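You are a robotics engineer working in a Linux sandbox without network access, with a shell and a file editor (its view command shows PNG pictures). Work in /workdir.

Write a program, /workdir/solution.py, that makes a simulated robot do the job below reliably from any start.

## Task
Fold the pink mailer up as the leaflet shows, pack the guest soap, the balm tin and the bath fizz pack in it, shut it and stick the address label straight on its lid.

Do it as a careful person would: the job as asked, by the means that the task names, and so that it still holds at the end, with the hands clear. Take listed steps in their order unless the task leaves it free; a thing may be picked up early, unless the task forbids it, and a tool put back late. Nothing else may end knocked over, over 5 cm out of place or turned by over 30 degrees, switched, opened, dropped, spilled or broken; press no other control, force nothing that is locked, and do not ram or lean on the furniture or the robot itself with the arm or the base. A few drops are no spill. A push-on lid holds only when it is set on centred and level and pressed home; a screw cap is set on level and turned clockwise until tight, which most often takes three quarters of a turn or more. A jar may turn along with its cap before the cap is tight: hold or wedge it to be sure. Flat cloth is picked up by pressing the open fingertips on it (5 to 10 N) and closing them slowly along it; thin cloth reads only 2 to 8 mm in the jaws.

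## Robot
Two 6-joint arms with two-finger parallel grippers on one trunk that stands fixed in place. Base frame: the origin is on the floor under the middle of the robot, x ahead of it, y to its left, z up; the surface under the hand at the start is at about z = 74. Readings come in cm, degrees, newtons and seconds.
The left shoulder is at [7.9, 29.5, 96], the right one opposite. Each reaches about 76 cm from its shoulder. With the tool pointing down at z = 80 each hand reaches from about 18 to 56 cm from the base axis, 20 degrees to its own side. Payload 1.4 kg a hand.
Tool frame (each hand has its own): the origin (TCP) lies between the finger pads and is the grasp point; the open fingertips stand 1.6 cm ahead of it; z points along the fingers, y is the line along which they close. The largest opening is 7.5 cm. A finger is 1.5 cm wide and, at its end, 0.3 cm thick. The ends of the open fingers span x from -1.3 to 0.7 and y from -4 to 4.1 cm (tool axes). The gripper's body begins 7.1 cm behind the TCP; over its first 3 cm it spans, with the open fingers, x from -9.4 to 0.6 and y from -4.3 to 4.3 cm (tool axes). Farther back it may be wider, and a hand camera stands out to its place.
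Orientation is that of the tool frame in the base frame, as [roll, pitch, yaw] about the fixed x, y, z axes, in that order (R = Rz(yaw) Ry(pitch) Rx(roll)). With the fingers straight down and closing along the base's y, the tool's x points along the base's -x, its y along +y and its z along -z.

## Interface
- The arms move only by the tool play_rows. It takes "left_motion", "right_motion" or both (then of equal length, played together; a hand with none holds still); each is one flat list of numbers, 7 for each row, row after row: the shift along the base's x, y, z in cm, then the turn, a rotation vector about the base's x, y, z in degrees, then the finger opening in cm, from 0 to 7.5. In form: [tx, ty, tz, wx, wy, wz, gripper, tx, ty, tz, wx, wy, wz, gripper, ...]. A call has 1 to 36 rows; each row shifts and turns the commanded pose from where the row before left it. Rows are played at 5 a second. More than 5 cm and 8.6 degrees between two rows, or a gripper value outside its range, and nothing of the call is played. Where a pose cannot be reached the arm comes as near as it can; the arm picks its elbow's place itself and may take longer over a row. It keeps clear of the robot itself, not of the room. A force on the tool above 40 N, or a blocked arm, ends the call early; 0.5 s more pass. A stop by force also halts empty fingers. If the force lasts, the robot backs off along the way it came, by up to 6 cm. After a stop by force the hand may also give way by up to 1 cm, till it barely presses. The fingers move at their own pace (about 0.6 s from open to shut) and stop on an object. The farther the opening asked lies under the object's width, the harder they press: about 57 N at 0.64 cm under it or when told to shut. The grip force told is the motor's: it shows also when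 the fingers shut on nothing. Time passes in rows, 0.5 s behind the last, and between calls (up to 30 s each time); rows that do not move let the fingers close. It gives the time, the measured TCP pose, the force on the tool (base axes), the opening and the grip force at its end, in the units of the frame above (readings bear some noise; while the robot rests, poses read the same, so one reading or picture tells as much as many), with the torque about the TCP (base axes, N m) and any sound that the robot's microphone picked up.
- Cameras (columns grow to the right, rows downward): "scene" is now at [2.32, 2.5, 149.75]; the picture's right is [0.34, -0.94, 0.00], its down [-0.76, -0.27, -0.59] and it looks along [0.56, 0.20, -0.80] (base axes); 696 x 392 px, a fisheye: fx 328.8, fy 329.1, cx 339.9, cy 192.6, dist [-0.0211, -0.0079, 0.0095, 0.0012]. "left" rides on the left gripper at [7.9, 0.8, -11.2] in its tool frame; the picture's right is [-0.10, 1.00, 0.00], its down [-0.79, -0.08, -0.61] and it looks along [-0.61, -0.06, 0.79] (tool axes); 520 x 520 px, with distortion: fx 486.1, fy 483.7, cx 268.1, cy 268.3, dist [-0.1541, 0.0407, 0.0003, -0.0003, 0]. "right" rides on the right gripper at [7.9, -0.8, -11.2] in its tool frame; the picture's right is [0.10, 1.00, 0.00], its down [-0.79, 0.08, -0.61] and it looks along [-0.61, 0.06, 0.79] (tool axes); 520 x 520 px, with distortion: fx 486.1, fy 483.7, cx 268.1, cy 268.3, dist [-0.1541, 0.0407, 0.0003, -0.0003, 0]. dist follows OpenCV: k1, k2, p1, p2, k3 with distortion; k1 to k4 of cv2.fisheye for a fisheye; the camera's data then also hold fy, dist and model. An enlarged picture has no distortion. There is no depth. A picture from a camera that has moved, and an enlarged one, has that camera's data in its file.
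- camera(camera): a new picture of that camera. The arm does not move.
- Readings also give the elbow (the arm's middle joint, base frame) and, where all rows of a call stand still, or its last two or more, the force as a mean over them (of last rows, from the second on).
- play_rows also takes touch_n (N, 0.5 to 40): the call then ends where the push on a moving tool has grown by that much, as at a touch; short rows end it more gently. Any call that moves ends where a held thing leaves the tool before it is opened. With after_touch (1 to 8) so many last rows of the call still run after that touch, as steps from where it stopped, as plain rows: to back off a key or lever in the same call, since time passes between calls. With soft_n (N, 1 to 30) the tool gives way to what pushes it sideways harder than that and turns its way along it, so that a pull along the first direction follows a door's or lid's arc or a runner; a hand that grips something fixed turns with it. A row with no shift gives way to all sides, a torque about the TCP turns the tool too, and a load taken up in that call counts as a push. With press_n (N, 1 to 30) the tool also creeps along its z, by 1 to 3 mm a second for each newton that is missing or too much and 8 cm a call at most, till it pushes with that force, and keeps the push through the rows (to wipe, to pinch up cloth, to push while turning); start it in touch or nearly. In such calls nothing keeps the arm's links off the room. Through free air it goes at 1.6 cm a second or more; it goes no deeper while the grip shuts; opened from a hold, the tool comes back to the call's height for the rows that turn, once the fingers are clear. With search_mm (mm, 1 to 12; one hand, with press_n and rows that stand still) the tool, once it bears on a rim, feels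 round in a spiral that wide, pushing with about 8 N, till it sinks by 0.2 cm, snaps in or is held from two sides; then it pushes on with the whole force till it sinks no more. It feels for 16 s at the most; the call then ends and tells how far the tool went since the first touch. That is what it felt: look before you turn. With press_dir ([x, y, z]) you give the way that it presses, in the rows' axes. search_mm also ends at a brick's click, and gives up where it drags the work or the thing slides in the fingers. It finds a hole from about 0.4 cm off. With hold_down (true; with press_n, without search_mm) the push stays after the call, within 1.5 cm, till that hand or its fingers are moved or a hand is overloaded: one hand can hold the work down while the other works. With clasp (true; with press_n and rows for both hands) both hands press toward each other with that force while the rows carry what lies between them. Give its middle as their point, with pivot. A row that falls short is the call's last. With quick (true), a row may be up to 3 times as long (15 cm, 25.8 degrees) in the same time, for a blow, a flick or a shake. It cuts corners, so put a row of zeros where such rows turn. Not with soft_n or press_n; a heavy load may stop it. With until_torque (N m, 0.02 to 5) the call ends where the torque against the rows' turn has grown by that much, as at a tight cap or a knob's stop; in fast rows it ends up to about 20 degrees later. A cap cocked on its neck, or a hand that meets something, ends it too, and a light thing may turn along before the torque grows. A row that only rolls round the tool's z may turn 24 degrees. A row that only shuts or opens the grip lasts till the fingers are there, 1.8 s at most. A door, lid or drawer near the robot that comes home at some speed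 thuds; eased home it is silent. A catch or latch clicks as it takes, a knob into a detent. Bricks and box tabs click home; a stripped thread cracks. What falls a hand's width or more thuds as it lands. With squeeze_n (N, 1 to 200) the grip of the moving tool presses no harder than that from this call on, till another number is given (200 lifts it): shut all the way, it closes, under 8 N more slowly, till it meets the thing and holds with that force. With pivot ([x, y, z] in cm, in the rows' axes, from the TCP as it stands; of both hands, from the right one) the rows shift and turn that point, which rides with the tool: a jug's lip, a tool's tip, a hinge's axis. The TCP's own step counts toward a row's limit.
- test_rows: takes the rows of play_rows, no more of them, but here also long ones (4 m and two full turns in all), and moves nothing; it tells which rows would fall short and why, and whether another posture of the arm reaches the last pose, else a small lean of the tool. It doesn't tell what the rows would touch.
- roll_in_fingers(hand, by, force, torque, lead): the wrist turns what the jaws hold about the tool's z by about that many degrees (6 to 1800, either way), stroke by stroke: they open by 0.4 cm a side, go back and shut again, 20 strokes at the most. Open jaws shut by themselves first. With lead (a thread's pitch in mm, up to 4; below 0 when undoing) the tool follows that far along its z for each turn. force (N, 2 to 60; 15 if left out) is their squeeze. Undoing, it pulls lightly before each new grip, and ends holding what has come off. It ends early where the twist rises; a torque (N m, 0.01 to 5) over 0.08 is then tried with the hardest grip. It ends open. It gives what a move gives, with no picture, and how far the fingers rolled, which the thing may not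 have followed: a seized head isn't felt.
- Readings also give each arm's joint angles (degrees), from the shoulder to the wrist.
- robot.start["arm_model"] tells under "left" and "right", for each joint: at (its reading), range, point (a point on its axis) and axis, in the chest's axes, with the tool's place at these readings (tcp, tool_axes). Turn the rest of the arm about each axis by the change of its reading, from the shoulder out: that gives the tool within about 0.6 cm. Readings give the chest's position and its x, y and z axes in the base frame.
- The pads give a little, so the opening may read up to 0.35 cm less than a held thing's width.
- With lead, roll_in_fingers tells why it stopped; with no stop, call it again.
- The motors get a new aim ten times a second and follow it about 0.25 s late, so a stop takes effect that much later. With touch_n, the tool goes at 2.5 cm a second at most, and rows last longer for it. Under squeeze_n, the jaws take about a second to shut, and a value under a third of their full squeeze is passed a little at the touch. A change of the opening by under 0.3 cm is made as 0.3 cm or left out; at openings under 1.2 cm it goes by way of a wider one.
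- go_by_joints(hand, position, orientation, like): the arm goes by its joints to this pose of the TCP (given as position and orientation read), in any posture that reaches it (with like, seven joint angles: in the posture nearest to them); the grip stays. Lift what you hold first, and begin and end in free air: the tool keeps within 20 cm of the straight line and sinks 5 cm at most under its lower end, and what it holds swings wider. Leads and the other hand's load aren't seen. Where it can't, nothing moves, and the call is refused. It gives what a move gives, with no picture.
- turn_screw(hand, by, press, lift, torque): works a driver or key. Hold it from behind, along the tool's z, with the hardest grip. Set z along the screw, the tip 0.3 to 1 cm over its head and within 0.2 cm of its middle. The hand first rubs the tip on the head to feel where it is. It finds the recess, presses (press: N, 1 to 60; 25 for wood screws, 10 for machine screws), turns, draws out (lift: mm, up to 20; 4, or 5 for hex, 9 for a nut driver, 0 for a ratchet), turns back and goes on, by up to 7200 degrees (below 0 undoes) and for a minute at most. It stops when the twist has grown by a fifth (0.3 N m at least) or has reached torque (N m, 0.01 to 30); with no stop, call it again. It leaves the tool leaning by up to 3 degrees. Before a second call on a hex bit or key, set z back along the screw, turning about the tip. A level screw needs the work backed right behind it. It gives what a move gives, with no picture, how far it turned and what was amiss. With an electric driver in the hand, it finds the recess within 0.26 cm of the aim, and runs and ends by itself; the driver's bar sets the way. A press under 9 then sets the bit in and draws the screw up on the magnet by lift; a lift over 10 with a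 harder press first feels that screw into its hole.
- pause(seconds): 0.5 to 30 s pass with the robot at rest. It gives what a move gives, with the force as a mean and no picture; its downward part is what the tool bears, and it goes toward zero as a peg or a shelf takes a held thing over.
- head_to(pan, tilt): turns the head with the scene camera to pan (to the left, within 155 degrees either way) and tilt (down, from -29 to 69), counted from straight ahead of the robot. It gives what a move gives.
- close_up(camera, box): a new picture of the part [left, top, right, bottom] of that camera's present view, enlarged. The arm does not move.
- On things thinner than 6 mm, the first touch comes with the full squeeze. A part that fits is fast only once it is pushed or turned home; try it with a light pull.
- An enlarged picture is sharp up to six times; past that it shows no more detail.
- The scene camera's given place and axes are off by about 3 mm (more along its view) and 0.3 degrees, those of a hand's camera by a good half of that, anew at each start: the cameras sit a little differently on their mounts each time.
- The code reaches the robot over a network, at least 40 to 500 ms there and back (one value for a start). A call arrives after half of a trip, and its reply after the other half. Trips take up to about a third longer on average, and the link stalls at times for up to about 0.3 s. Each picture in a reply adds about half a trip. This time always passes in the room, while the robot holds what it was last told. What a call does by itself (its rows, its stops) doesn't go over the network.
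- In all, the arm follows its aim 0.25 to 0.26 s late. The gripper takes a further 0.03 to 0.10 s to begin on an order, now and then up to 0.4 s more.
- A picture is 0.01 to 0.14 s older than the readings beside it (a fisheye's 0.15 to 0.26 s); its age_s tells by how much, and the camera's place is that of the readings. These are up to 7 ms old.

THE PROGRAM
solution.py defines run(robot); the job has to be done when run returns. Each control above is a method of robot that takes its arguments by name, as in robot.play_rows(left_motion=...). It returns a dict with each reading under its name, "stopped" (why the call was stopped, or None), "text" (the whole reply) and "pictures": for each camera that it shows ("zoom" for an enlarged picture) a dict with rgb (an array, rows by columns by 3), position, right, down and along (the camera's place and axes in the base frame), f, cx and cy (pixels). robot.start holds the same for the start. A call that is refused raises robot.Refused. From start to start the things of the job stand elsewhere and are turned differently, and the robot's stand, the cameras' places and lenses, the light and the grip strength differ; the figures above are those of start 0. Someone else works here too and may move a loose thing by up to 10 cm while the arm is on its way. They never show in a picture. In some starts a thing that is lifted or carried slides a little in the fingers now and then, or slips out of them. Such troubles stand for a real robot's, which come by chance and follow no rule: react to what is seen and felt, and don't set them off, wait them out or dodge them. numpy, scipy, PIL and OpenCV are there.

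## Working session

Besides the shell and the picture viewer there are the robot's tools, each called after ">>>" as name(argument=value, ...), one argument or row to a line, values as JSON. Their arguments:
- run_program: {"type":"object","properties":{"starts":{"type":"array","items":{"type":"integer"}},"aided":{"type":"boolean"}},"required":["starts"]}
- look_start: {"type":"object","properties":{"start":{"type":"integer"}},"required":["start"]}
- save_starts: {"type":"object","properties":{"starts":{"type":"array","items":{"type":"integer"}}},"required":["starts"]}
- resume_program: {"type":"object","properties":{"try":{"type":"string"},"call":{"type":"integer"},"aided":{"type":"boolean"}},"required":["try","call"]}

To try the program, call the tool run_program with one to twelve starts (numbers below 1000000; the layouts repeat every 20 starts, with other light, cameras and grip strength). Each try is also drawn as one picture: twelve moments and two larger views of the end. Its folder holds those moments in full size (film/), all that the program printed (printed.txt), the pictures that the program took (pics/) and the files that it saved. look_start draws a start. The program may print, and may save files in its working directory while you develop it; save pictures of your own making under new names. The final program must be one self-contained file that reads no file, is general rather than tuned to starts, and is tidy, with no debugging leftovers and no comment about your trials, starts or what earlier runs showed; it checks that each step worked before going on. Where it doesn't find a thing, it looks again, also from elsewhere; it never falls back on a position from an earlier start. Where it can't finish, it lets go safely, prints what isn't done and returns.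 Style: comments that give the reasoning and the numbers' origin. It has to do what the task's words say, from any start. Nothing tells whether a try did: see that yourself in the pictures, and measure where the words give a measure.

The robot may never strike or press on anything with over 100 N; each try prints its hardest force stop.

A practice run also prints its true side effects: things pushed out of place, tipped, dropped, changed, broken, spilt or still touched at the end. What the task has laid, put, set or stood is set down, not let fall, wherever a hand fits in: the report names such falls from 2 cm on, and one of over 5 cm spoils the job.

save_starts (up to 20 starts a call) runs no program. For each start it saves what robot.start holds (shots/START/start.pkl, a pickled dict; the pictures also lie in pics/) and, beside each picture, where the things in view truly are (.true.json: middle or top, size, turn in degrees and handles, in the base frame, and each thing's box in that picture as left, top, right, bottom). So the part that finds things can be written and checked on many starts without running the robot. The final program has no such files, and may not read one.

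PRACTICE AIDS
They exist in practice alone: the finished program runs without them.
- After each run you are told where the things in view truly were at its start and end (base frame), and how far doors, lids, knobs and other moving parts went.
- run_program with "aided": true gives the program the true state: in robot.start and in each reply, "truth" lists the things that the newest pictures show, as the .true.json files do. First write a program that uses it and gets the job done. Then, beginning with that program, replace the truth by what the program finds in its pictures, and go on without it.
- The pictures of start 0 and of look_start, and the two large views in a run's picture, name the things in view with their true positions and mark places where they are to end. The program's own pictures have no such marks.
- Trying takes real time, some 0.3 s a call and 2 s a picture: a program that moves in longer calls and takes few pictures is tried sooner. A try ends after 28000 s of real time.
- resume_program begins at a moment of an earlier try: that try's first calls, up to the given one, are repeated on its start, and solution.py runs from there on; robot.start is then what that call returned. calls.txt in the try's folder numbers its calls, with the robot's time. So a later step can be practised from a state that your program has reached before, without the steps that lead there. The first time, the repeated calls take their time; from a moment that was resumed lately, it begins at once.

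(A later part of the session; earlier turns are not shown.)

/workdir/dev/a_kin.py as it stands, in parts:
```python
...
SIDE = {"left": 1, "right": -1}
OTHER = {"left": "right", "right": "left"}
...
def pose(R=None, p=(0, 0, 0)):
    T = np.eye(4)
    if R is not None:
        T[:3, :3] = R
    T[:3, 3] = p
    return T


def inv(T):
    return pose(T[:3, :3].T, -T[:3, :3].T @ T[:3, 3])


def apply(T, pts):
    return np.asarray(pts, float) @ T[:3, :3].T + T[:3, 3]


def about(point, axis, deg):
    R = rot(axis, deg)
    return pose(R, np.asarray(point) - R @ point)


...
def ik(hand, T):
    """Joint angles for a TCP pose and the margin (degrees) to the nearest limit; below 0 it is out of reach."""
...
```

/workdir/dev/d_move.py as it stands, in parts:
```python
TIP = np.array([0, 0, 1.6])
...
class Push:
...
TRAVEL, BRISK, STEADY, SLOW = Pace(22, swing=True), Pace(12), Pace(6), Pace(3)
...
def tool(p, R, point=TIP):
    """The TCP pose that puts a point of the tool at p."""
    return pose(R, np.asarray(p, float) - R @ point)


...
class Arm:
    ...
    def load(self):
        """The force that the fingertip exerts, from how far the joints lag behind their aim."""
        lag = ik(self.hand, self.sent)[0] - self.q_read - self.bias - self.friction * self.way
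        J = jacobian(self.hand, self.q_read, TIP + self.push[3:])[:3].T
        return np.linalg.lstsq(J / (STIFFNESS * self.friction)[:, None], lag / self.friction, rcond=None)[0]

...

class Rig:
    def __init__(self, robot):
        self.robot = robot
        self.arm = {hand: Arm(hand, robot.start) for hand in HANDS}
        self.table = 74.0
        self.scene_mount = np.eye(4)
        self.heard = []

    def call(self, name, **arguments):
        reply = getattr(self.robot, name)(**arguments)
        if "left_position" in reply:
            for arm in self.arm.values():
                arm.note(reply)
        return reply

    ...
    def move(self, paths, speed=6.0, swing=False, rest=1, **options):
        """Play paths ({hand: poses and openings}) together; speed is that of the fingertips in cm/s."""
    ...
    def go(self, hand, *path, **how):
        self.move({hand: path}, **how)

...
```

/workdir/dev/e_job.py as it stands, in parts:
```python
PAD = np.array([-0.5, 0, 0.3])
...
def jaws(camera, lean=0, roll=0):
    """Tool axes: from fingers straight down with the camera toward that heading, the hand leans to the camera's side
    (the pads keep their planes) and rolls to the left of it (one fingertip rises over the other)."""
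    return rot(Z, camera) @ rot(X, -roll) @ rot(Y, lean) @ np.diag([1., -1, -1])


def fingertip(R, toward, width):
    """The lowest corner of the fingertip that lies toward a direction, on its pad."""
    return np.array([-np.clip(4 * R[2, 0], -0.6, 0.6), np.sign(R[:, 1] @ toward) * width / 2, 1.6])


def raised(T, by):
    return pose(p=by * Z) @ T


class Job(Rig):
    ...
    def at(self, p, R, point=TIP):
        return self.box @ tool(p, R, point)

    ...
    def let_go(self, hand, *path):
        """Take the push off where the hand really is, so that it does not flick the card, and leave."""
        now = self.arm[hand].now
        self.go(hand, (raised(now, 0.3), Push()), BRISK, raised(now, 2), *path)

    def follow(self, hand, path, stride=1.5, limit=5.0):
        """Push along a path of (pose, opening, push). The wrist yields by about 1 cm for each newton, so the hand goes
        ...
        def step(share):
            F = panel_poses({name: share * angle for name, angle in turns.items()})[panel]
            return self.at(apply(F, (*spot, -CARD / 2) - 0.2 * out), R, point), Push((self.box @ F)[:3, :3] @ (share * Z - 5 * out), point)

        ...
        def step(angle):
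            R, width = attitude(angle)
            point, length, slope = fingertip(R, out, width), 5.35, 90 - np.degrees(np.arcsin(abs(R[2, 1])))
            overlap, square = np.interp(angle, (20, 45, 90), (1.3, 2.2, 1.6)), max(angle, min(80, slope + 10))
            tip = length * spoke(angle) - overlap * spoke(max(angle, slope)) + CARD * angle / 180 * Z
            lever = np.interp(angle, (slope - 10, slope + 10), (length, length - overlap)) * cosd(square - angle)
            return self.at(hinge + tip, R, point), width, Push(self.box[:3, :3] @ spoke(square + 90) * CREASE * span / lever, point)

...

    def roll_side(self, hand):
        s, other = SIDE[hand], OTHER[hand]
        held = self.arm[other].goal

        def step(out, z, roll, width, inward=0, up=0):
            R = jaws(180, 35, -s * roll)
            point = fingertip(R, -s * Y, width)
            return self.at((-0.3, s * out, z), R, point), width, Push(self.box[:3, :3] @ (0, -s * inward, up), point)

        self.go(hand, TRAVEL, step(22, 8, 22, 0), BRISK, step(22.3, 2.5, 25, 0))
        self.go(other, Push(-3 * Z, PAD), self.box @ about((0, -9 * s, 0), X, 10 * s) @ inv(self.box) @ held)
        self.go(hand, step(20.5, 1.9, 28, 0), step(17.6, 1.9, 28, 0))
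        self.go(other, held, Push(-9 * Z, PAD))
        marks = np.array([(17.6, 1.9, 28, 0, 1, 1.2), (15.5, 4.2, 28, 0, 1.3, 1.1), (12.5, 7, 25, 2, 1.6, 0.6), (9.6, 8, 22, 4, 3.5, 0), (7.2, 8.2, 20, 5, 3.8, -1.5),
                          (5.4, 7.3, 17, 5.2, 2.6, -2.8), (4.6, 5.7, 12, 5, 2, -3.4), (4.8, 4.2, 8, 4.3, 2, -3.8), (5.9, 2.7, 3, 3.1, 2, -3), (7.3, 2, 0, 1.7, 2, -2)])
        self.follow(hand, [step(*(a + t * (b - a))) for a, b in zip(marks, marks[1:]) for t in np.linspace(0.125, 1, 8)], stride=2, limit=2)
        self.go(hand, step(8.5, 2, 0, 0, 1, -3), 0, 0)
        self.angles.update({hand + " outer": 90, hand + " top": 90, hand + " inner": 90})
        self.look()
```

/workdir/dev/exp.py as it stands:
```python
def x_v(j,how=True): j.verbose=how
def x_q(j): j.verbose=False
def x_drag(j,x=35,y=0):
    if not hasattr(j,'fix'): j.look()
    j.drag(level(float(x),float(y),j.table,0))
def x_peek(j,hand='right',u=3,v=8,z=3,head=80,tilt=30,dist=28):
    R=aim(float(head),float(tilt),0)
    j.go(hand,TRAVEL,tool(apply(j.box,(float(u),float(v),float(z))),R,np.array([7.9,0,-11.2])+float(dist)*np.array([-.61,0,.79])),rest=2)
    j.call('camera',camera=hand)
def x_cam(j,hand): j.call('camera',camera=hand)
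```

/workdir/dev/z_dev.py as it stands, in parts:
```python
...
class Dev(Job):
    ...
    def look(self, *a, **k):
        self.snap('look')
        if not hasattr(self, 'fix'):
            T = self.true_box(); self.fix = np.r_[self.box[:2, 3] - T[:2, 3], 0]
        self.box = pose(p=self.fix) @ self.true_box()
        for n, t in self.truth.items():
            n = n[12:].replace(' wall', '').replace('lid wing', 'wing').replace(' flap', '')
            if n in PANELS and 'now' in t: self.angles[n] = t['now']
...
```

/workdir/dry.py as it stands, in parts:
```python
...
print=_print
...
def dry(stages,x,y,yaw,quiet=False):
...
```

View /workdir/pics/m.png

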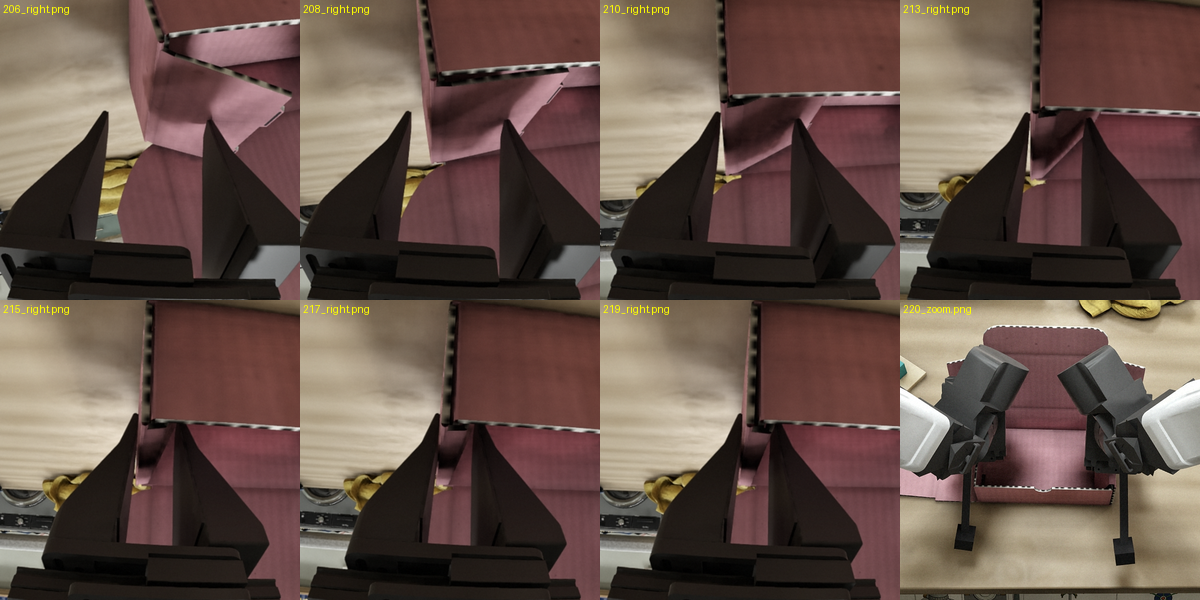

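```bash
cd /workdir && python3 - <<'E'
p='dev/e_job.py'; s=open(p).read()
s=s.replace("(4.8, 4.2, 8, 4.3, 2, -3.8), (5.9, 2.7, 3, 3.1, 2, -3), (7.3, 2, 0, 1.7, 2, -2)])","(4.6, 4, 8, 4.5, 1, -4.5), (5.3, 2.4, 3, 3.7, 0.5, -6), (6.2, 1, 0, 2.9, 0, -7)])")
s=s.replace("self.go(hand, step(8.5, 2, 0, 0, 1, -3), 0, 0)","""self.go(hand, step(7, 1, 0, 2), SLOW, step(8.5, 1, 0, 0), 0, 0)
        self.go(hand, 2.5)""")
s=s.replace("self.go(other, Push(-3 * Z, PAD), self.box @","self.go(other, self.box @").replace("self.go(other, held, Push(-9 * Z, PAD))","self.go(other, held)")
open(p,'w').write(s)
E
./B "x_v:own roll_side:right" 071_start11/ck_stand_front.pkl
```

```text
(40.2, -1, 3) x_v:own t=342 
   roll_side:right t=364 hands=0.6[11, 11]@156 cmd hands=0.1[11, 11]@157 card=-0.5[0, 14]@157 stuff=-1.7[3, 0]@141
resume at call 140
```

>>> resume_program(
  try="071_start11",
  call=140,
  aided=true,
)

```text
start 11: the program ran to its end; ended at 364 s after 33 calls; force stops 0; side effects: gift box left back ear is still touched; picture: runs/072_start11/film.png
truly, at the start (base frame, cm): pink mailer middle [33.3, 1.5, 74.1], turned -95.0 degrees; guest soap middle [45.3, 34.4, 75.9], turned -127.0 degrees; pink mailer inside top [33.7, 1.5, 74.3], turned -95.0 degrees; balm tin middle [51.6, 29.7, 75.8], turned -127.0 degrees; bath fizz pack middle [57.8, 25.0, 76.0], turned -127.0 degrees; address label middle [50.7, -42.9, 81.5], turned -78.0 degrees; pink mailer right outer wall middle [32.3, -9.9, 74.1], turned to -0.0 degrees (shut 90.0, open 0.0); pink mailer right wall top middle [32.1, -12.9, 74.1], turned to 0.0 degrees (shut 90.0, open 0.0); pink mailer right inner wall middle [31.8, -15.8, 74.1], turned to 0.0 degrees (shut 90.0, open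 0.0); pink mailer right front ear middle [24.2, -8.7, 74.1], turned to -0.0 degrees (shut 90.0, open 0.0); pink mailer right back ear middle [40.5, -10.1, 74.1], turned to 0.0 degrees (shut 90.0, open 0.0); pink mailer front wall middle [25.1, 2.3, 74.1], turned to -0.0 degrees (shut 90.0, open 0.0); pink mailer back wall middle [41.6, 0.8, 74.1], turned to -0.0 degrees (shut 90.0, open 0.0); pink mailer right lid wing middle [49.0, -9.5, 74.1], turned to 0.0 degrees (shut 90.0, open 0.0); pink mailer lid middle [49.7, 0.1, 74.1], turned to -0.0 degrees (shut 90.0, open 0.0); pink mailer left outer wall middle [34.3, 13.0, 74.1], turned to -0.0 degrees (shut 90.0, open 0.0)
truly, at the end (base frame, cm): pink mailer middle [41.6, 0.2, 74.1], turned -91.0 degrees; pink mailer inside top [42.0, 0.2, 74.3], turned -91.0 degrees; bath fizz pack middle [57.8, 25.0, 76.0], turned -127.0 degrees; pink mailer right outer wall middle [41.3, -8.7, 76.8], turned to 89.6 degrees (shut 90.0, open 0.0); pink mailer right front ear middle [38.0, -8.2, 76.8], turned to 89.5 degrees (shut 90.0, open 0.0); pink mailer right inner wall middle [41.4, -8.0, 77.0], turned to 102.3 degrees (shut 90.0, open 0.0); pink mailer left back ear middle [45.1, 8.5, 76.8], turned to 91.1 degrees (shut 90.0, open 0.0); pink mailer right wall top middle [41.4, -8.3, 79.5], turned to 76.8 degrees (shut 90.0, open 0.0); pink mailer left front ear middle [38.4, 8.8, 76.8], turned to 89.3 degrees (shut 90.0, open 0.0); pink mailer left outer wall middle [41.9, 11.7, 74.2], turned to 0.9 degrees (shut 90.0, open 0.0); pink mailer left wall top middle [41.9, 14.7, 74.2], turned to 0.1 degrees (shut 90.0, open 0.0); pink mailer left lid wing middle [47.9, 9.7, 85.1], turned to 0.1 degrees (shut 90.0, open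 0.0); pink mailer back wall middle [47.3, 0.0, 76.8], turned to 87.8 degrees (shut 90.0, open 0.0); pink mailer front wall middle [35.7, 0.3, 76.8], turned to 86.2 degrees (shut 90.0, open 0.0); pink mailer left inner wall middle [42.0, 17.6, 74.3], turned to -0.1 degrees (shut 90.0, open 0.0); pink mailer right lid wing middle [47.5, -9.6, 85.1], turned to 0.0 degrees (shut 90.0, open 0.0)
truly, parts that move: pink mailer right outer wall turns from 90 (shut) to 0 (open) degrees: -0 at the start, -1.3 to 90.5 on the way, 89.6 at the end; pink mailer right wall top turns from 90 (shut) to 0 (open) degrees: 0 at the start, -1 to 98.3 on the way, 76.8 at the end; pink mailer right inner wall turns from 90 (shut) to 0 (open) degrees: 0 at the start, -0.9 to 107.6 on the way, 102.3 at the end; pink mailer right front ear turns from 90 (shut) to 0 (open) degrees: -0 at the start, -0 to 93.2 on the way, 89.5 at the end; pink mailer right back ear turns from 90 (shut) to 0 (open) degrees: 0 at the start, 0 to 91.3 on the way, 91.3 at the end; pink mailer front wall turns from 90 (shut) to 0 (open) degrees: -0 at the start, -0 to 86.5 on the way, 86.2 at the end; pink mailer back wall turns from 90 (shut) to 0 (open) degrees: -0 at the start, -0 to 87.8 on the way, 87.8 at the end; pink mailer right lid wing turns from 90 (shut) to 0 (open) degrees: 0 at the start, 0 to 0 on the way, 0 at the end
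```

```bash
cd /workdir && ./L 8 4 300 30
```

```text
runs/072_start11
== x_v_own done: call 140 t 342.0
142 r[ -0.8 -22.2 2.1] e[-0.5 0.1 -0.4] r[0 1 0] f[-2.7 -2.4 5.8] w0.0/42 box[ 0.7 -0.4 0.1] 2/0 B=87 F=86 LBe=90 LFe=89 RBe~91 RFe~93
144 l[1.5 9.4 3.9] e[-0.4 0.3 0. ] r[2 0 0] f[ 5.4 -2.5 -14.4] w0.2/55 box[ 0.8 -0.2 1.5] 2/9 B=87 F=86 LBe=89 LFe=89 Lo=9 RBe~91 RFe~93
146 r[ -0.5 -19.2 1.1] e[-0.2 -1.6 -0.8] r[-3 1 -2] f[ 1.8 4.5 -2.3] w0.0/42 box[1.1 0.4 1.5] 2/9 B=87 F=86 LBe=90 LFe=89 Lo=9 RBe~91 RFe~93
148 l[1.9 9.2 3.8] e[-0.1 0.7 0. ] r[1 0 1] f[-0.9 -0.9 -6.7] w0.2/56 box[1.1 0.4 0.1] 1/0 B=87 F=86 LBe=90 LFe=89 RBe~91 RFe~93 Ri=7 Ro=12 Rt=8
150 r[ -0.4 -18.4 1.6] e[-0.1 -1. -0.6] r[-2 1 -2] f[-1.3 2.2 4. ] w0.0/42 box[1.2 0.4 0.2] 1/0 B=88 F=86 LBe=90 LFe=89 RBe~91 RFe=93 Ri=10 Ro=12 Rt=11
152 r[ 0.5 -15.5 4.7] e[0.8 0.2 0.8] r[ 0 -2 0] f[-2.1 0.6 3.6] w0.0/42 box[1.2 0.4 0.1] 1/0 B=88 F~86 LBe=90 LFe=89 RBe=91 RFe=93 Ri=17 Ro=17 Rt=34
154 r[ 0.5 -13.1 6.9] e[0.8 0.5 0.9] r[ 1 -2 0] f[-0.7 1.1 0.4] w1.2/0 box[1.2 0.4 0.1] 1/0 B=88 F~86 LBe=90 LFe=89 RBe=91 RFe=93 Ri=13 Ro=39 Rt=34
156 r[ 0.3 -10.2 8.4] e[0.6 0.8 0.9] r[ 2 -2 1] f[-0.7 0.7 -0.4] w3.0/0 box[1.1 0.4 0.1] 1/0 B=88 F~86 LBe=91 LFe=89 RBe~91 RFe=93 Ri=9 Ro=65 Rt=26
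158 r[-0.2 -6.7 8.7] e[0.1 1.1 0.6] r[ 2 -1 1] f[-0.5 -0. -0.2] w4.8/0 box[1.1 0.4 0.1] 1/0 B=88 F~86 LBe=91 LFe=89 RBe~91 RFe=93 Ri=9 Ro=89 Rt=26
160 r[-0.3 -5.2 7. ] e[0. 0. 0.1] r[0 0 0] f[-0.2 0.8 -1. ] w5.0/0 box[1.1 0.4 0.1] 1/0 B=88 F~86 LBe=91 LFe=89 RBe~91 RFe=93 Ri=15 Ro=90 Rt=54
162 r[-0.3 -4.1 4.9] e[0. 0.5 0. ] r[0 0 0] f[-0.7 -0.8 -0.1] w4.8/0 box[1.1 0.4 0.1] 1/0 B~88 F=86 LBe=91 LFe=89 RBe=91 RFe=93 Ri=13 Ro=90 Rt=90
164 r[-0.2 -4.4 3. ] e[0.1 0.7 0.2] r[1 0 0] f[ 0.8 -0.2 -4.4] w3.9/2 box[1.1 0.4 0.1] 1/0 B=88 F=86 LBe=91 LFe=89 RBe~91 RFe=93 Ri=36 Ro=90 Rt=98
166 r[-0.7 -5.5 0.9] e[-0.4 0.5 -0.4] r[1 1 1] f[ 0.3 -1. -3.3] w3.0/1 box[1.1 0.4 0.1] 1/0 B=88 F=86 LBe=91 LFe=89 RBe~91 RFe=92 Ri=60 Ro=90 Rt=98
168 r[-0.8 -5.7 0.6] e[-0.5 0.5 -0.4] r[1 1 1] f[ 0.2 -1.3 -2.2] w3.0/1 box[1.1 0.4 0.1] 1/0 B=88 F=86 LBe=91 LFe=89 RBe~91 RFe=91 Ri=61 Ro=90 Rt=98
170 r[-0.7 -8. 0.6] e[-0.4 0.5 -0.4] r[0 1 1] f[ 1.8 -0.6 -2. ] w0.8/53 box[1.1 0.3 0.1] 1/0 B=88 F=86 LBe=91 LFe=89 RBe~91 RFe=90 Ri=108 Ro=90 Rt=73
172 r[-0.5 -8.2 0.8] e[-0.2 0.3 -0.2] r[0 1 1] f[ 0.7 -0.3 -0.2] w2.6/0 box[1.1 0.3 0.1] 1/0 B=88 F=86 LBe=91 LFe=89 RBe~91 RFe=90 Ri=102 Ro=90 Rt=77
173 snap look 220 box[1.1 0.3 0.1] 1/0 B=88 F=86 LBe=91 LFe=89 RBe~91 RFe=90 Ri=102 Ro=90 Rt=77
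== roll_side_right done: call 173 t 363.6
```

```bash
cd /workdir && cat >> dev/exp.py <<'E'
def x_top(j,hand='right',f=6):
    R=jaws(180,35); s=SIDE[hand]; p=fingertip(R,X,0)
    T=j.at((0,s*8.7,5.55),R,p)
    j.go(hand,BRISK,raised(j.arm[hand].goal,6.5),0,0,raised(T,.6))
    for f in (3,6,10,15): j.go(hand,SLOW,(T,Push(-f*Z,p)),rest=2)
    j.let_go(hand)
E
./B "x_v:own x_top" 072_start11/ck_roll_side_right.pkl; grep -i -c click runs/072_start11/*.txt
```

```text
(40.2, -1, 3) x_v:own t=364 
   x_top t=373 hands=1.1[11, 11]@174 cmd hands=1.3[11, 11]@178 cmd trunk=4.2[9]@178 card=0.1[0, 13]@174
resume at call 173
runs/072_start11/calls.txt:0
runs/072_start11/log.txt:0
runs/072_start11/printed.txt:0
```

>>> resume_program(
  try="072_start11",
  call=173,
  aided=true,
)

```text
start 11: the program ran to its end; ended at 373 s after 12 calls; force stops 0; side effects: gift box left back ear is still touched; picture: runs/073_start11/film.png
truly, at the start (base frame, cm): pink mailer middle [33.3, 1.5, 74.1], turned -95.0 degrees; guest soap middle [45.3, 34.4, 75.9], turned -127.0 degrees; pink mailer inside top [33.7, 1.5, 74.3], turned -95.0 degrees; balm tin middle [51.6, 29.7, 75.8], turned -127.0 degrees; bath fizz pack middle [57.8, 25.0, 76.0], turned -127.0 degrees; address label middle [50.7, -42.9, 81.5], turned -78.0 degrees; pink mailer right outer wall middle [32.3, -9.9, 74.1], turned to -0.0 degrees (shut 90.0, open 0.0); pink mailer right wall top middle [32.1, -12.9, 74.1], turned to 0.0 degrees (shut 90.0, open 0.0); pink mailer right inner wall middle [31.8, -15.8, 74.1], turned to 0.0 degrees (shut 90.0, open 0.0); pink mailer right front ear middle [24.2, -8.7, 74.1], turned to -0.0 degrees (shut 90.0, open 0.0); pink mailer right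 back ear middle [40.5, -10.1, 74.1], turned to 0.0 degrees (shut 90.0, open 0.0); pink mailer front wall middle [25.1, 2.3, 74.1], turned to -0.0 degrees (shut 90.0, open 0.0); pink mailer back wall middle [41.6, 0.8, 74.1], turned to -0.0 degrees (shut 90.0, open 0.0); pink mailer right lid wing middle [49.0, -9.5, 74.1], turned to 0.0 degrees (shut 90.0, open 0.0); pink mailer lid middle [49.7, 0.1, 74.1], turned to -0.0 degrees (shut 90.0, open 0.0); pink mailer left outer wall middle [34.3, 13.0, 74.1], turned to -0.0 degrees (shut 90.0, open 0.0)
truly, at the end (base frame, cm): pink mailer middle [41.6, 0.2, 74.1], turned -91.0 degrees; pink mailer inside top [42.0, 0.2, 74.3], turned -91.0 degrees; bath fizz pack middle [57.8, 25.0, 76.0], turned -127.0 degrees; pink mailer left back ear middle [45.1, 8.5, 76.8], turned to 91.2 degrees (shut 90.0, open 0.0); pink mailer right wall top middle [41.4, -8.3, 79.5], turned to 86.4 degrees (shut 90.0, open 0.0); pink mailer left front ear middle [38.5, 8.8, 76.8], turned to 89.3 degrees (shut 90.0, open 0.0); pink mailer left outer wall middle [41.9, 11.7, 74.2], turned to 0.9 degrees (shut 90.0, open 0.0); pink mailer right inner wall middle [41.4, -8.0, 76.9], turned to 92.8 degrees (shut 90.0, open 0.0); pink mailer right outer wall middle [41.3, -8.7, 76.8], turned to 89.5 degrees (shut 90.0, open 0.0); pink mailer right front ear middle [38.1, -8.2, 76.8], turned to 89.5 degrees (shut 90.0, open 0.0); pink mailer left wall top middle [41.9, 14.7, 74.2], turned to 0.1 degrees (shut 90.0, open 0.0); pink mailer right lid wing middle [47.4, -9.6, 85.1], turned to 0.0 degrees (shut 90.0, open 0.0); pink mailer left lid wing middle [47.9, 9.6, 85.1], turned to 0.1 degrees (shut 90.0, open 0.0); pink mailer back wall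 middle [47.3, 0.0, 76.8], turned to 87.9 degrees (shut 90.0, open 0.0); pink mailer left inner wall middle [42.0, 17.6, 74.3], turned to -0.1 degrees (shut 90.0, open 0.0); pink mailer lid middle [47.7, 0.0, 84.9], turned to -0.6 degrees (shut 90.0, open 0.0)
truly, parts that move: pink mailer right outer wall turns from 90 (shut) to 0 (open) degrees: -0 at the start, -1.3 to 90.5 on the way, 89.5 at the end; pink mailer right wall top turns from 90 (shut) to 0 (open) degrees: 0 at the start, -1 to 98.3 on the way, 86.4 at the end; pink mailer right inner wall turns from 90 (shut) to 0 (open) degrees: 0 at the start, -0.9 to 107.6 on the way, 92.8 at the end; pink mailer right front ear turns from 90 (shut) to 0 (open) degrees: -0 at the start, -0 to 90 on the way, 89.5 at the end; pink mailer right back ear turns from 90 (shut) to 0 (open) degrees: 0 at the start, 0 to 0 on the way, 0 at the end; pink mailer front wall turns from 90 (shut) to 0 (open) degrees: -0 at the start, -0 to 86.5 on the way, 86.2 at the end; pink mailer back wall turns from 90 (shut) to 0 (open) degrees: -0 at the start, -0 to 87.9 on the way, 87.9 at the end; pink mailer right lid wing turns from 90 (shut) to 0 (open) degrees: 0 at the start, 0 to 0 on the way, 0 at the end
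```

```bash
cd /workdir && ./L 6 3 300 30
```

```text
runs/073_start11
== x_v_own done: call 173 t 363.6
175 r[-0.4 -8.7 6. ] e[-0.4 -0. -0.1] r[0 1 0] f[ 1.6 0.2 -2.3] w0.0/37 box[ 0.5 -0.4 0.1] 0/0 B=88 F~86 LBe=91 LFe=89 RBe~91 RFe=90 Ri=102 Ro=90 Rt=78
   !! 176 ['heard: click, click']
177 r[-0.3 -8.4 5.8] e[-0.3 0.3 0.3] r[0 0 1] f[ 2.4 0.2 -6.6] w0.0/38 box[ 0.5 -0.4 0.1] 0/0 B=88 F~86 LBe=91 LFe=89 RBe~91 RFe=90 Ri=97 Ro=90 Rt=82
179 r[-0.3 -8.3 5.8] e[-0.3 0.4 0.2] r[0 0 1] f[ 2.6 0.1 -9.8] w0.0/38
181 r[-0.4 -8.4 5.6] e[-0.4 0.3 0.1] r[0 1 1] f[ 2.4 0.1 -13.2] w0.0/38
183 r[-0.6 -8.5 5.4] e[-0.6 0.2 -0.1] r[0 1 1] f[ 2.2 0.1 -17.5] w0.0/37 box[ 0.5 -0.4 0.1] 0/0 B=88 F~86 LBe=91 LFe=89 RBe~91 RFe=90 Ri=93 Ro=90 Rt=86
185 r[ 0.1 -8.4 8.1] e[0.2 0.1 0.3] r[ 0 -1 0] f[ 1.1 0.4 -2.6] w0.0/38
== x_top done: call 185 t 373.2
```

```bash
cd /workdir && python3 - <<'E'
p='dev/d_move.py'; s=open(p).read()
s=s.replace('''        if "left_position" in reply:''','''        self.clicks += sum(line.count("click") for line in reply["text"].splitlines() if line.startswith("heard"))
        if "left_position" in reply:''').replace("        self.heard = []\n","").replace("class Rig:\n","class Rig:\n    clicks = 0\n\n")
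open(p,'w').write(s)
p='dev/e_job.py'; s=open(p).read()
i=s.index("    def roll_side(self, hand):")
s=s[:i]+'''    def hold_wall(self, hand):
        T = self.at((0, SIDE[hand] * 8.48, 2.8), jaws(180, 38), PAD)
        self.go(hand, TRAVEL, (raised(T, 6), 4), BRISK, T, 0, 0)
        self.go(hand, Push(-12 * Z, PAD))

    def leave(self, hand):
        self.go(hand, (self.arm[hand].now, Push()), 4, 4, BRISK, raised(self.arm[hand].now, 6))

    def roll_side(self, hand):
        s, other = SIDE[hand], OTHER[hand]
        arm, holder = self.arm[hand], self.arm[other]
        held, before = holder.goal, holder.now

        def step(out, z, roll, width, inward=0, up=0):
            R = jaws(180, 35, -s * roll)
            point = fingertip(R, -s * Y, width)
            return self.at((-0.3, s * out, z), R, point), width, Push(self.box[:3, :3] @ (0, -s * inward, up), point)

        self.go(hand, TRAVEL, step(21.5, 8, 15, 0), BRISK, step(22, 2.5, 25, 0))
        self.go(other, self.box @ about((0, -9 * s, 0), X, 8 * s) @ inv(self.box) @ held)
        self.go(hand, step(20.5, 1.7, 28, 0), step(18.3, 1.7, 28, 0))
        self.move({other: [held], hand: [step(18, 1.7, 28, 0, 1.5, 0.5)]})
        self.box = pose(p=(holder.now - before)[:3, 3] * (1, 1, 0)) @ self.box
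        marks = np.array([(17.6, 1.9, 28, 0, 1, 1.2), (15.5, 4.2, 28, 0, 1.3, 1.1), (12.5, 6.8, 25, 2, 1.4, 0.4), (9.6, 7.8, 22, 4, 2.5, -0.3), (7.2, 8, 20, 5, 3, -1.5),
                          (5.4, 7.2, 18, 5.2, 2.2, -2.6), (4.7, 5.7, 15, 5, 1.2, -3.4), (4.7, 4, 12, 4.5, 0.3, -4.5), (5.4, 2.4, 7, 3.7, 0, -6), (6.2, 1.1, 1, 2.9, -0.5, -7)])
        self.follow(hand, [step(*(a + t * (b - a))) for a, b in zip(marks, marks[1:]) for t in np.linspace(0.125, 1, 8)], stride=2.5, limit=2)
        self.go(hand, step(7, 1, 0, 2), SLOW, step(8.5, 1, 0, 0), 0, 0)
        R = jaws(180, 35)
        point = fingertip(R, X, 0)
        ridge = self.at((0, apply(inv(self.box) @ arm.now, TIP)[1], 5.55), R, point)
        self.go(hand, 2.5, 2.5, BRISK, raised(ridge, 1.5), 0, 0, SLOW, ridge, Push(-5 * Z, point), Push(-12 * Z, point))
        self.let_go(hand)
        self.angles.update({hand + " outer": 90, hand + " top": 90, hand + " inner": 90})
        self.look()
'''
open(p,'w').write(s)
E
echo 'def x_park(j): j.park(*HANDS); j.look()' >> dev/exp.py
./B "roll_side:right x_v hold_wall:right leave:left roll_side:left leave:right x_park" 071_start11/ck_stand_front.pkl
```

```text
(40.2, -1, 3) roll_side:right t=367 hands=-0.3[11, 11]@155 cmd hands=-1.3[11, 11]@155 cmd trunk=4.4[9]@156 card=-0.5[0, 14]@155 stuff=-1.6[6, 0]@143
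   x_v t=367 
   hold_wall:right t=370 hands=0.4[11, 11]@159 cmd hands=-0.7[11, 11]@158 cmd trunk=3.1[9]@159 card=-0.8[1, 11]@159
   leave:left t=373 hands=0.9[11, 11]@160 card=-0.2[1, 8]@160
   roll_side:left t=399 hands=1.0[11, 11]@178 cmd hands=1.5[11, 11]@178 cmd trunk=4.2[9]@162 card=-1.4[0, 12]@162 stuff=-0.9[0, 1]@163
   leave:right t=402 card=-0.9[0, 13]@182
   x_park t=405 
resume at call 140
```

>>> resume_program(
  try="071_start11",
  call=140,
  aided=true,
)

```text
start 11: the program ran to its end; ended at 399 s after 38 calls; force stops 0; side effects: none; picture: runs/074_start11/film.png
truly, at the start (base frame, cm): pink mailer middle [33.3, 1.5, 74.1], turned -95.0 degrees; guest soap middle [45.3, 34.4, 75.9], turned -127.0 degrees; pink mailer inside top [33.7, 1.5, 74.3], turned -95.0 degrees; balm tin middle [51.6, 29.7, 75.8], turned -127.0 degrees; bath fizz pack middle [57.8, 25.0, 76.0], turned -127.0 degrees; address label middle [50.7, -42.9, 81.5], turned -78.0 degrees; pink mailer right outer wall middle [32.3, -9.9, 74.1], turned to -0.0 degrees (shut 90.0, open 0.0); pink mailer right wall top middle [32.1, -12.9, 74.1], turned to 0.0 degrees (shut 90.0, open 0.0); pink mailer right inner wall middle [31.8, -15.8, 74.1], turned to 0.0 degrees (shut 90.0, open 0.0); pink mailer right front ear middle [24.2, -8.7, 74.1], turned to -0.0 degrees (shut 90.0, open 0.0); pink mailer right back ear middle [40.5, -10.1, 74.1], turned to 0.0 degrees (shut 90.0, open 0.0); pink mailer front wall middle [25.1, 2.3, 74.1], turned to -0.0 degrees (shut 90.0, open 0.0); pink mailer back wall middle [41.6, 0.8, 74.1], turned to -0.0 degrees (shut 90.0, open 0.0); pink mailer right lid wing middle [49.0, -9.5, 74.1], turned to 0.0 degrees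 (shut 90.0, open 0.0); pink mailer lid middle [49.7, 0.1, 74.1], turned to -0.0 degrees (shut 90.0, open 0.0); pink mailer left outer wall middle [34.3, 13.0, 74.1], turned to -0.0 degrees (shut 90.0, open 0.0)
truly, at the end (base frame, cm): pink mailer middle [42.3, 0.2, 74.1], turned -91.0 degrees; guest soap middle [45.3, 34.4, 75.9], turned -127.0 degrees; pink mailer inside top [42.7, 0.2, 74.3], turned -91.0 degrees; balm tin middle [51.6, 29.7, 75.8], turned -127.0 degrees; bath fizz pack middle [57.8, 25.0, 76.0], turned -127.0 degrees; address label middle [50.7, -42.9, 81.5], turned -78.0 degrees; label feeder middle [54.4, -42.2, 77.7], turned -78.0 degrees; gift board middle [51.6, 29.7, 74.4], turned -127.0 degrees; pink mailer left lid wing middle [48.5, 9.7, 85.1], turned to 0.1 degrees (shut 90.0, open 0.0); pink mailer left wall top middle [42.6, 8.8, 79.5], turned to 80.5 degrees (shut 90.0, open 0.0); pink mailer left front ear middle [39.3, 8.8, 76.7], turned to 89.5 degrees (shut 90.0, open 0.0); pink mailer right lid wing middle [48.0, -9.5, 85.1], turned to 0.0 degrees (shut 90.0, open 0.0); pink mailer left outer wall middle [42.6, 9.1, 76.8], turned to 89.5 degrees (shut 90.0, open 0.0)
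truly, parts that move: pink mailer right outer wall turns from 90 (shut) to 0 (open) degrees: -0 at the start, -1 to 90.5 on the way, 89.5 at the end; pink mailer right wall top turns from 90 (shut) to 0 (open) degrees: 0 at the start, -0.8 to 98.1 on the way, 83.6 at the end; pink mailer right inner wall turns from 90 (shut) to 0 (open) degrees: 0 at the start, -0.7 to 107.3 on the way, 95.6 at the end; pink mailer right front ear turns from 90 (shut) to 0 (open) degrees: -0 at the start, -0 to 89.9 on the way, 89.5 at the end; pink mailer right back ear turns from 90 (shut) to 0 (open) degrees: 0 at the start, 0 to 0 on the way, 0 at the end; pink mailer front wall turns from 90 (shut) to 0 (open) degrees: -0 at the start, -0 to 88.2 on the way, 88.2 at the end; pink mailer back wall turns from 90 (shut) to 0 (open) degrees: -0 at the start, -0 to 88.5 on the way, 88.5 at the end; pink mailer right lid wing turns from 90 (shut) to 0 (open) degrees: 0 at the start, 0 to 0 on the way, 0 at the end
```

```bash
cd /workdir && ./L 1 1 700 40
```

```text
runs/074_start11
148 r[-0. -8. 8.7] e[0.3 1. 0.8] r[ 2 -1 1] f[-2.5 -1.8 3.3] w4.2/0 box[1.1 0.1 0.1] 2/0 B=88 F=86 LBe=91 LFe=89 RBe~91 RFe~93 Ri=15 Ro=75 Rt=35
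149 r[-0.2 -5.3 7.5] e[0.1 0.3 0.2] r[1 0 1] f[ 0.4 1.5 -2.5] w5.2/0 box[1.1 0.1 0.1] 2/0 B=88 F=86 LBe=91 LFe=89 RBe~91 RFe~93 Ri=18 Ro=90 Rt=44
150 r[-0.5 -4.6 4.6] e[-0.2 0.1 -0.3] r[0 0 0] f[-1.2 -1. 0. ] w4.7/0 box[1.1 0.1 0.1] 2/0 B=88 F=86 LBe=91 LFe=89 RBe~91 RFe~93 Ri=19 Ro=89 Rt=91
151 r[-0.7 -5.2 1.7] e[-0.4 0.3 -0.6] r[0 1 0] f[-0.9 -1.7 -1.1] w3.6/1 box[1.1 0.1 0.1] 2/0 B=88 F=86 LBe=91 LFe=89 RBe~91 RFe~93 Ri=50 Ro=89 Rt=98
152 r[-1. -5.8 0.4] e[-0.7 0.4 -0.7] r[1 2 1] f[-0.8 -2.1 -0.6] w2.9/1 box[1.1 0.1 0.1] 2/0 B=88 F=86 LBe=91 LFe=89 RBe~91 RFe~93 Ri=60 Ro=89 Rt=98
153 r[-0.9 -8.2 0.5] e[-0.6 0.3 -0.5] r[0 1 1] f[ 2.1 -0.3 -2.1] w0.9/55 box[1. 0.2 0.1] 2/0 B=88 F=86 LBe=91 LFe=89 RBe~91 RFe~93 Ri=107 Ro=90 Rt=73
   !! 154 ['heard: click, click']
154 r[-0.4 -7.9 5.6] e[-0.4 0.3 0.1] r[0 1 1] f[ 1.4 0.1 -12.5] w0.0/37 box[1. 0.2 0.1] 2/0 B=88 F=88 LBe=92 LFe=89 RBe~91 RFe~93 Ri=96 Ro=90 Rt=84
155 r[ 0.3 -7.7 8.1] e[0.3 0.2 0.1] r[0 0 0] f[ 0.3 0.1 -0.8] w0.0/37
156 snap look 203 box[1. 0.2 0.1] 2/0 B=88 F~88 LBe=92 LFe=89 RBe~91 RFe=90 Ri=96 Ro=90 Rt=84
== roll_side_right done: call 156 t 364.4
== x_v done: call 156 t 364.4
157 r[ 0.2 -8.6 1.4] e[-0.2 -0.1 -0.1] r[0 0 0] f[ 0.9 0.2 -1.6] w0.9/55 box[ 0.4 -0.5 0.2] 0/0 B=88 F=88 LBe=91 LFe=89 RBe~91 RFe=90 Ri=97 Ro=90 Rt=84
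158 r[-0.5 -8.6 2.4] e[-0.5 -0.2 -0.4] r[-1 1 0] f[ 1. -0. -13.] w0.9/56
== hold_wall_right done: call 158 t 368.9
159 l[2. 8.6 8.7] e[0.2 0.3 0.2] r[ 0 -1 0] f[-1.3 -0.2 0.6] w4.0/0 box[ 0.4 -0.5 0.1] 0/0 B=88 F=88 LBe=89 LFe=89 RBe~91 RFe=90 Ri=97 Ro=90 Rt=84
== leave_left done: call 159 t 371.3
160 l[-0.7 22. 2.3] e[-0.4 -0. -0.2] r[0 0 0] f[ 0.5 -0.4 -1. ] w0.0/40 box[ 0.4 -0.5 0.1] 0/0 B=88 F=88 LBe~89 LFe~89 RBe~91 RFe=90 Ri=97 Ro=90 Rt=84
161 r[-0.4 -9.1 2.4] e[-0.4 -0.2 -0.5] r[-2 1 0] f[ 3.4 1.2 -17. ] w0.9/55 box[ 0.4 -0.6 1.2] 0/7 B=88 F=88 LBe~89 LFe~89 RBe~91 RFe=90 Ri=97 Ro=90 Rt=84
162 l[-0.7 19.5 1.2] e[-0.4 1.2 -0.5] r[2 1 1] f[ 3.7 -5.1 -5.7] w0.0/41 box[ 0.4 -0.6 1.2] 0/7 B=88 F=88 LBe=89 LFe=89 RBe~91 RFe=90 Ri=97 Ro=90 Rt=84
163 l[-0.6 18.9 1.2] e[-0.3 0.9 -0.5] r[1 1 1] f[ 1.7 -4.7 -2.3] w0.0/40 r[-0.5 -8.8 2.3] e[-0.5 -0.3 -0.5] r[-1 1 0] f[ 0.4 0.2 -11.9] w0.9/55 box[ 0.5 -0.7 0.2] 0/0 B=88 F=88 LBe=89 LFe=89 Li=7 Lo=10 Lt=8 RBe~91 RFe=90 Ri=97 Ro=
164 l[-0.3 18.6 1.8] e[-0. 1.3 -0.4] r[2 0 1] f[ 3.5 -6.4 -4.8] w0.0/41 box[ 0.7 -0.7 0.1] -1/0 B=88 F=88 LBe=89 LFe=89 Li=11 Lo=9 Lt=12 RBe~91 RFe=90 Ri=97 Ro=90 Rt=84
165 l[ 0.3 15.4 4.8] e[ 0.6 -0.1 0.6] r[ 0 -2 0] f[-0.4 -2.3 0.6] w0.0/41 box[ 0.7 -0.7 0.1] -1/0 B=88 F=88 LBe=89 LFe=89 Li=17 Lo=14 Lt=42 RBe~91 RFe=90 Ri=97 Ro=90 Rt=84
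166 l[ 0.3 12.3 7.3] e[ 0.6 -0.5 0.8] r[-2 -2 -1] f[ 1.2 -2.7 -3.3] w1.7/0 box[ 0.7 -0.7 0.1] -1/0 B=88 F=88 LBe=89 LFe=89 Li=14 Lo=43 Lt=45 RBe~91 RFe=90 Ri=97 Ro=90 Rt=84
167 l[0. 8.8 8.5] e[ 0.3 -0.8 0.7] r[-2 -1 -1] f[ 1.3 -2.6 -3.8] w4.0/0 box[ 0.7 -0.7 0.1] -1/0 B=88 F=88 LBe=89 LFe=89 Li=12 Lo=72 Lt=38 RBe~91 RFe=90 Ri=97 Ro=90 Rt=84
168 l[-0.2 5.6 7.9] e[ 0.1 -0.5 0.4] r[-1 -1 -1] f[ 0.3 -1.5 -3.1] w5.2/0 box[ 0.7 -0.7 0.1] -1/0 B=88 F=88 LBe=90 LFe=90 Li=13 Lo=90 Lt=44 RBe~91 RFe=90 Ri=97 Ro=90 Rt=84
169 l[-0.3 4.8 5.3] e[0. 0.1 0. ] r[0 0 0] f[ 0.7 -1.6 -4.4] w4.9/1 box[ 0.7 -0.7 0.1] -1/0 B=88 F=88 LBe=90 LFe=90 Li=16 Lo=90 Lt=82 RBe~91 RFe=90 Ri=97 Ro=90 Rt=84
170 l[-0.6 5.2 2.6] e[-0.3 -0.1 -0.2] r[-1 1 -1] f[-0.1 0.4 -4. ] w4.0/0 box[ 0.7 -0.7 0.1] -1/0 B=88 F=88 LBe=90 LFe=90 Li=38 Lo=90 Lt=99 RBe~91 RFe=90 Ri=97 Ro=90 Rt=84
171 l[-1.2 6.1 0.3] e[-0.9 -0.1 -0.8] r[-1 2 -1] f[-1.4 2.3 -0.4] w2.9/1 box[ 0.7 -0.7 0.1] -1/0 B=88 F=88 LBe=89 LFe=89 Li=61 Lo=89 Lt=98 RBe~91 RFe=90 Ri=96 Ro=90 Rt=84
172 l[-0.9 8.4 0.5] e[-0.6 -0.1 -0.5] r[ 0 1 -1] f[-0.4 0.8 2.3] w0.9/55 box[ 0.6 -0.8 0.1] -1/0 B=88 F=88 LBe=90 LFe=90 Li=107 Lo=90 Lt=73 RBe~91 RFe=90 Ri=96 Ro=90 Rt=84
   !! 173 ['heard: click, click']
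173 l[-0.7 8.3 5.5] e[-0.7 -0. -0.1] r[ 0 1 -1] f[ 1.3 -0.1 -12.1] w0.0/38 box[ 0.6 -0.8 0.1] -1/0 B=88 F=88 LBe=90 LFe=90 Li=99 Lo=90 Lt=80 RBe~91 RFe=90 Ri=96 Ro=90 Rt=84
174 l[-0.1 8.4 7.9] e[0.1 0.1 0.1] r[ 0 -1 0] f[-1.1 0.3 1.1] w0.0/38
175 snap look 223 box[ 0.6 -0.8 0.1] -1/0 B=88 F=88 LBe=90 LFe=90 Li=99 Lo=90 Lt=80 RBe~91 RFe=90 Ri=96 Ro=90 Rt=84
== roll_side_left done: call 175 t 393.2
176 r[ 0.3 -8.5 7.3] e[ 0.5 -0.1 0.3] r[-1 -1 -1] f[ 1.8 1. -4.2] w4.0/0 box[ 0.6 -0.2 0.1] 0/0 B~88 F~88 LBe=90 LFe=90 Li=99 Lo=90 Lt=80 RBe~91 RFe=90 Ri=96 Ro=90 Rt=84
== leave_right done: call 176 t 395.8
177 l[-17.8 45.3 22.3] e[-0.3 -0.1 -0.1] r[0 0 0] f[ 0.3 -0.2 2.2] w0.0/38 r[-16. -46.7 22.2] e[-0.1 -0. -0.2] r[0 0 0] f[0.1 0.1 3. ] w4.0/0 box[ 0.6 -0.2 0.1] 0/0 B~88 F~88 LBe~90 LFe=90 Li~99 Lo=90 Lt=80 RBe~91 RFe~90 Ri~96 Ro~
178 snap look 227 box[ 0.6 -0.2 0.1] 0/0 B~88 F~88 LBe~90 LFe=90 Li~99 Lo=90 Lt=80 RBe~91 RFe~90 Ri~96 Ro~90 Rt~84
== x_park done: call 178 t 399.1
```

View /workdir/pics/m.png

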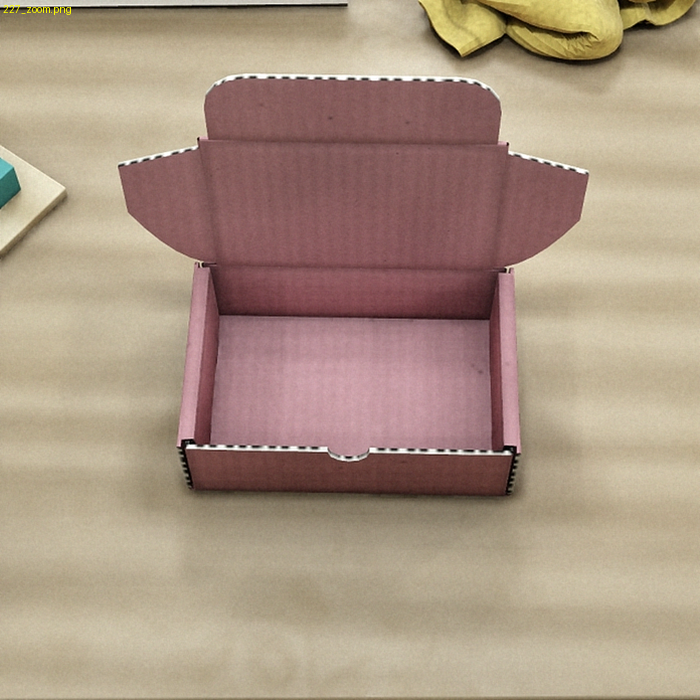

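```bash
cd /workdir
python3 - <<'E'
import sys; sys.argv=['x']
exec(open('/workdir/dry.py').read().split("if __name__")[0])
for k in range(20):
    T={}
    for f in glob.glob(f'shots/{k}/**/*.true.json',recursive=True):
        d=json.load(open(f)); d=d if isinstance(d,list) else d.get('things',d)
        for t in d: T[t['name']]=t
    s=f'{k:2d}'
    for n in('guest soap','balm tin','bath fizz pack'):
        if n not in T: s+=' --'; continue
        t=T[n]; p=np.array(t['centre']); b=np.degrees(np.arctan2(29.5-p[1],7.9-p[0]))
        h=b+(t['yaw']-b+90)%180-90 if 'tin' not in n else b
        ok=[l for l in range(0,46,3) if ik('left',tool((p[0],p[1],75.4),jaws(h,l)))[1]>4]
        s+=f' | {p[0]:.0f},{p[1]:.0f} h{h%360:.0f} d{h-b:.0f} {ok[:1]+ok[-1:]}'
    if 'address label' in T:
        t=T['address label']; s+=f" L {t['centre'][0]:.0f},{t['centre'][1]:.0f} {t['yaw']+90:.0f}"
    print(s)
print(T['guest soap'],T['bath fizz pack'],T['address label'],T['label feeder'],sep='\n')
E
```

```text
 0 | 45,43 h182 d-18 [0, 45] | 45,36 h189 d0 [0, 45] | 45,28 h182 d5 [0, 45] L 45,-36 12
 1 | 55,28 h155 d-23 [3, 45] | 58,35 h186 d0 [12, 45] | 62,42 h155 d-38 [24, 45] L 46,-42 37
 2 | 44,34 h266 d79 [0, 45] | 52,33 h185 d0 [0, 45] | 59,33 h266 d82 [] L 48,-34 25
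 3 | 42,28 h155 d-22 [0, 45] | 45,35 h188 d0 [0, 45] | 48,42 h155 d-42 [0, 45] L 40,-42 21
 4 | 52,33 h112 d-73 [0, 45] | 45,30 h181 d0 [0, 45] | 38,28 h112 d-64 [0, 45]
 5 | 48,24 h116 d-56 [0, 45] | 55,27 h177 d0 [6, 45] | 62,31 h116 d-65 [36, 45]
 6 | 22,47 h210 d-21 [0, 36] | 26,41 h211 d0 [0, 33] | 30,34 h210 d19 [0, 39] L 24,-27 -25
 7 | 42,34 h140 d-48 [0, 45] | 37,28 h178 d0 [0, 45] | 32,22 h140 d-23 [0, 45] L 36,-38 18
 8 | 46,48 h287 d81 [0, 45] | 38,46 h208 d0 [0, 45] | 31,44 h287 d75 [0, 45] L 37,-32 35
 9 | 55,22 h237 d66 [0, 45] | 49,26 h176 d0 [0, 45] | 42,31 h237 d55 [0, 45] L 35,-48 28
10 | 58,33 h273 d89 [] | 50,33 h184 d0 [0, 45] | 43,32 h273 d88 [0, 45] L 38,-34 36
11 | 45,34 h233 d46 [0, 45] | 52,30 h180 d0 [0, 45] | 58,25 h233 d58 [12, 45] L 51,-43 12
12 | 41,49 h137 d-73 [0, 45] | 36,43 h206 d0 [0, 45] | 31,38 h137 d-63 [0, 45] L 32,-29 20
13 | 37,28 h102 d-75 [0, 45] | 44,30 h180 d0 [0, 45] | 52,31 h102 d-80 [0, 45] L 44,-39 -15
14 | 59,26 h124 d-53 [15, 45] | 52,22 h170 d0 [0, 45] | 46,18 h124 d-39 [0, 45] L 45,-43 -3
15 | 56,47 h117 d-83 [] | 49,44 h199 d0 [0, 45] | 42,40 h117 d-81 [0, 45] L 48,-28 27
16 | 35,33 h256 d69 [0, 45] | 43,31 h182 d0 [0, 45] | 50,29 h256 d77 [0, 45]
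17 | 37,29 h99 d-81 [0, 45] | 45,31 h182 d0 [0, 45] | 53,32 h99 d-84 [0, 45] L 41,-44 -30
18 | 35,20 h139 d-21 [0, 45] | 40,26 h173 d0 [0, 45] | 45,32 h139 d-44 [0, 45] L 42,-38 -29
19 | 63,36 h119 d-68 [] | 56,32 h183 d0 [6, 45] | 49,28 h119 d-59 [0, 45] L 45,-40 21
{'name': 'guest soap', 'centre': [62.8, 35.9, 75.9], 'size': [6.2, 4.0, 2.2], 'yaw': 119.0, 'tilt': 0, 'foot_top_z': [74.8, 77.0], 'box': [159, 355, 202, 398]}
{'name': 'bath fizz pack', 'centre': [49.1, 28.4, 76.0], 'size': [7.8, 3.8, 2.4], 'yaw': 119.0, 'tilt': 0, 'foot_top_z': [74.8, 77.2], 'box': [45, 263, 106, 315]}
{'name': 'address label', 'centre': [44.6, -40.4, 81.5], 'size': [6.0, 9.0, 0.0], 'yaw': -69.0, 'tilt': 0, 'foot_top_z': [81.4, 81.6]}
{'name': 'label feeder', 'centre': [48.2, -39.1, 77.7], 'size': [12.0, 11.8, 7.5], 'yaw': -69.0, 'tilt': 0, 'foot_top_z': [74.0, 81.5]}
```

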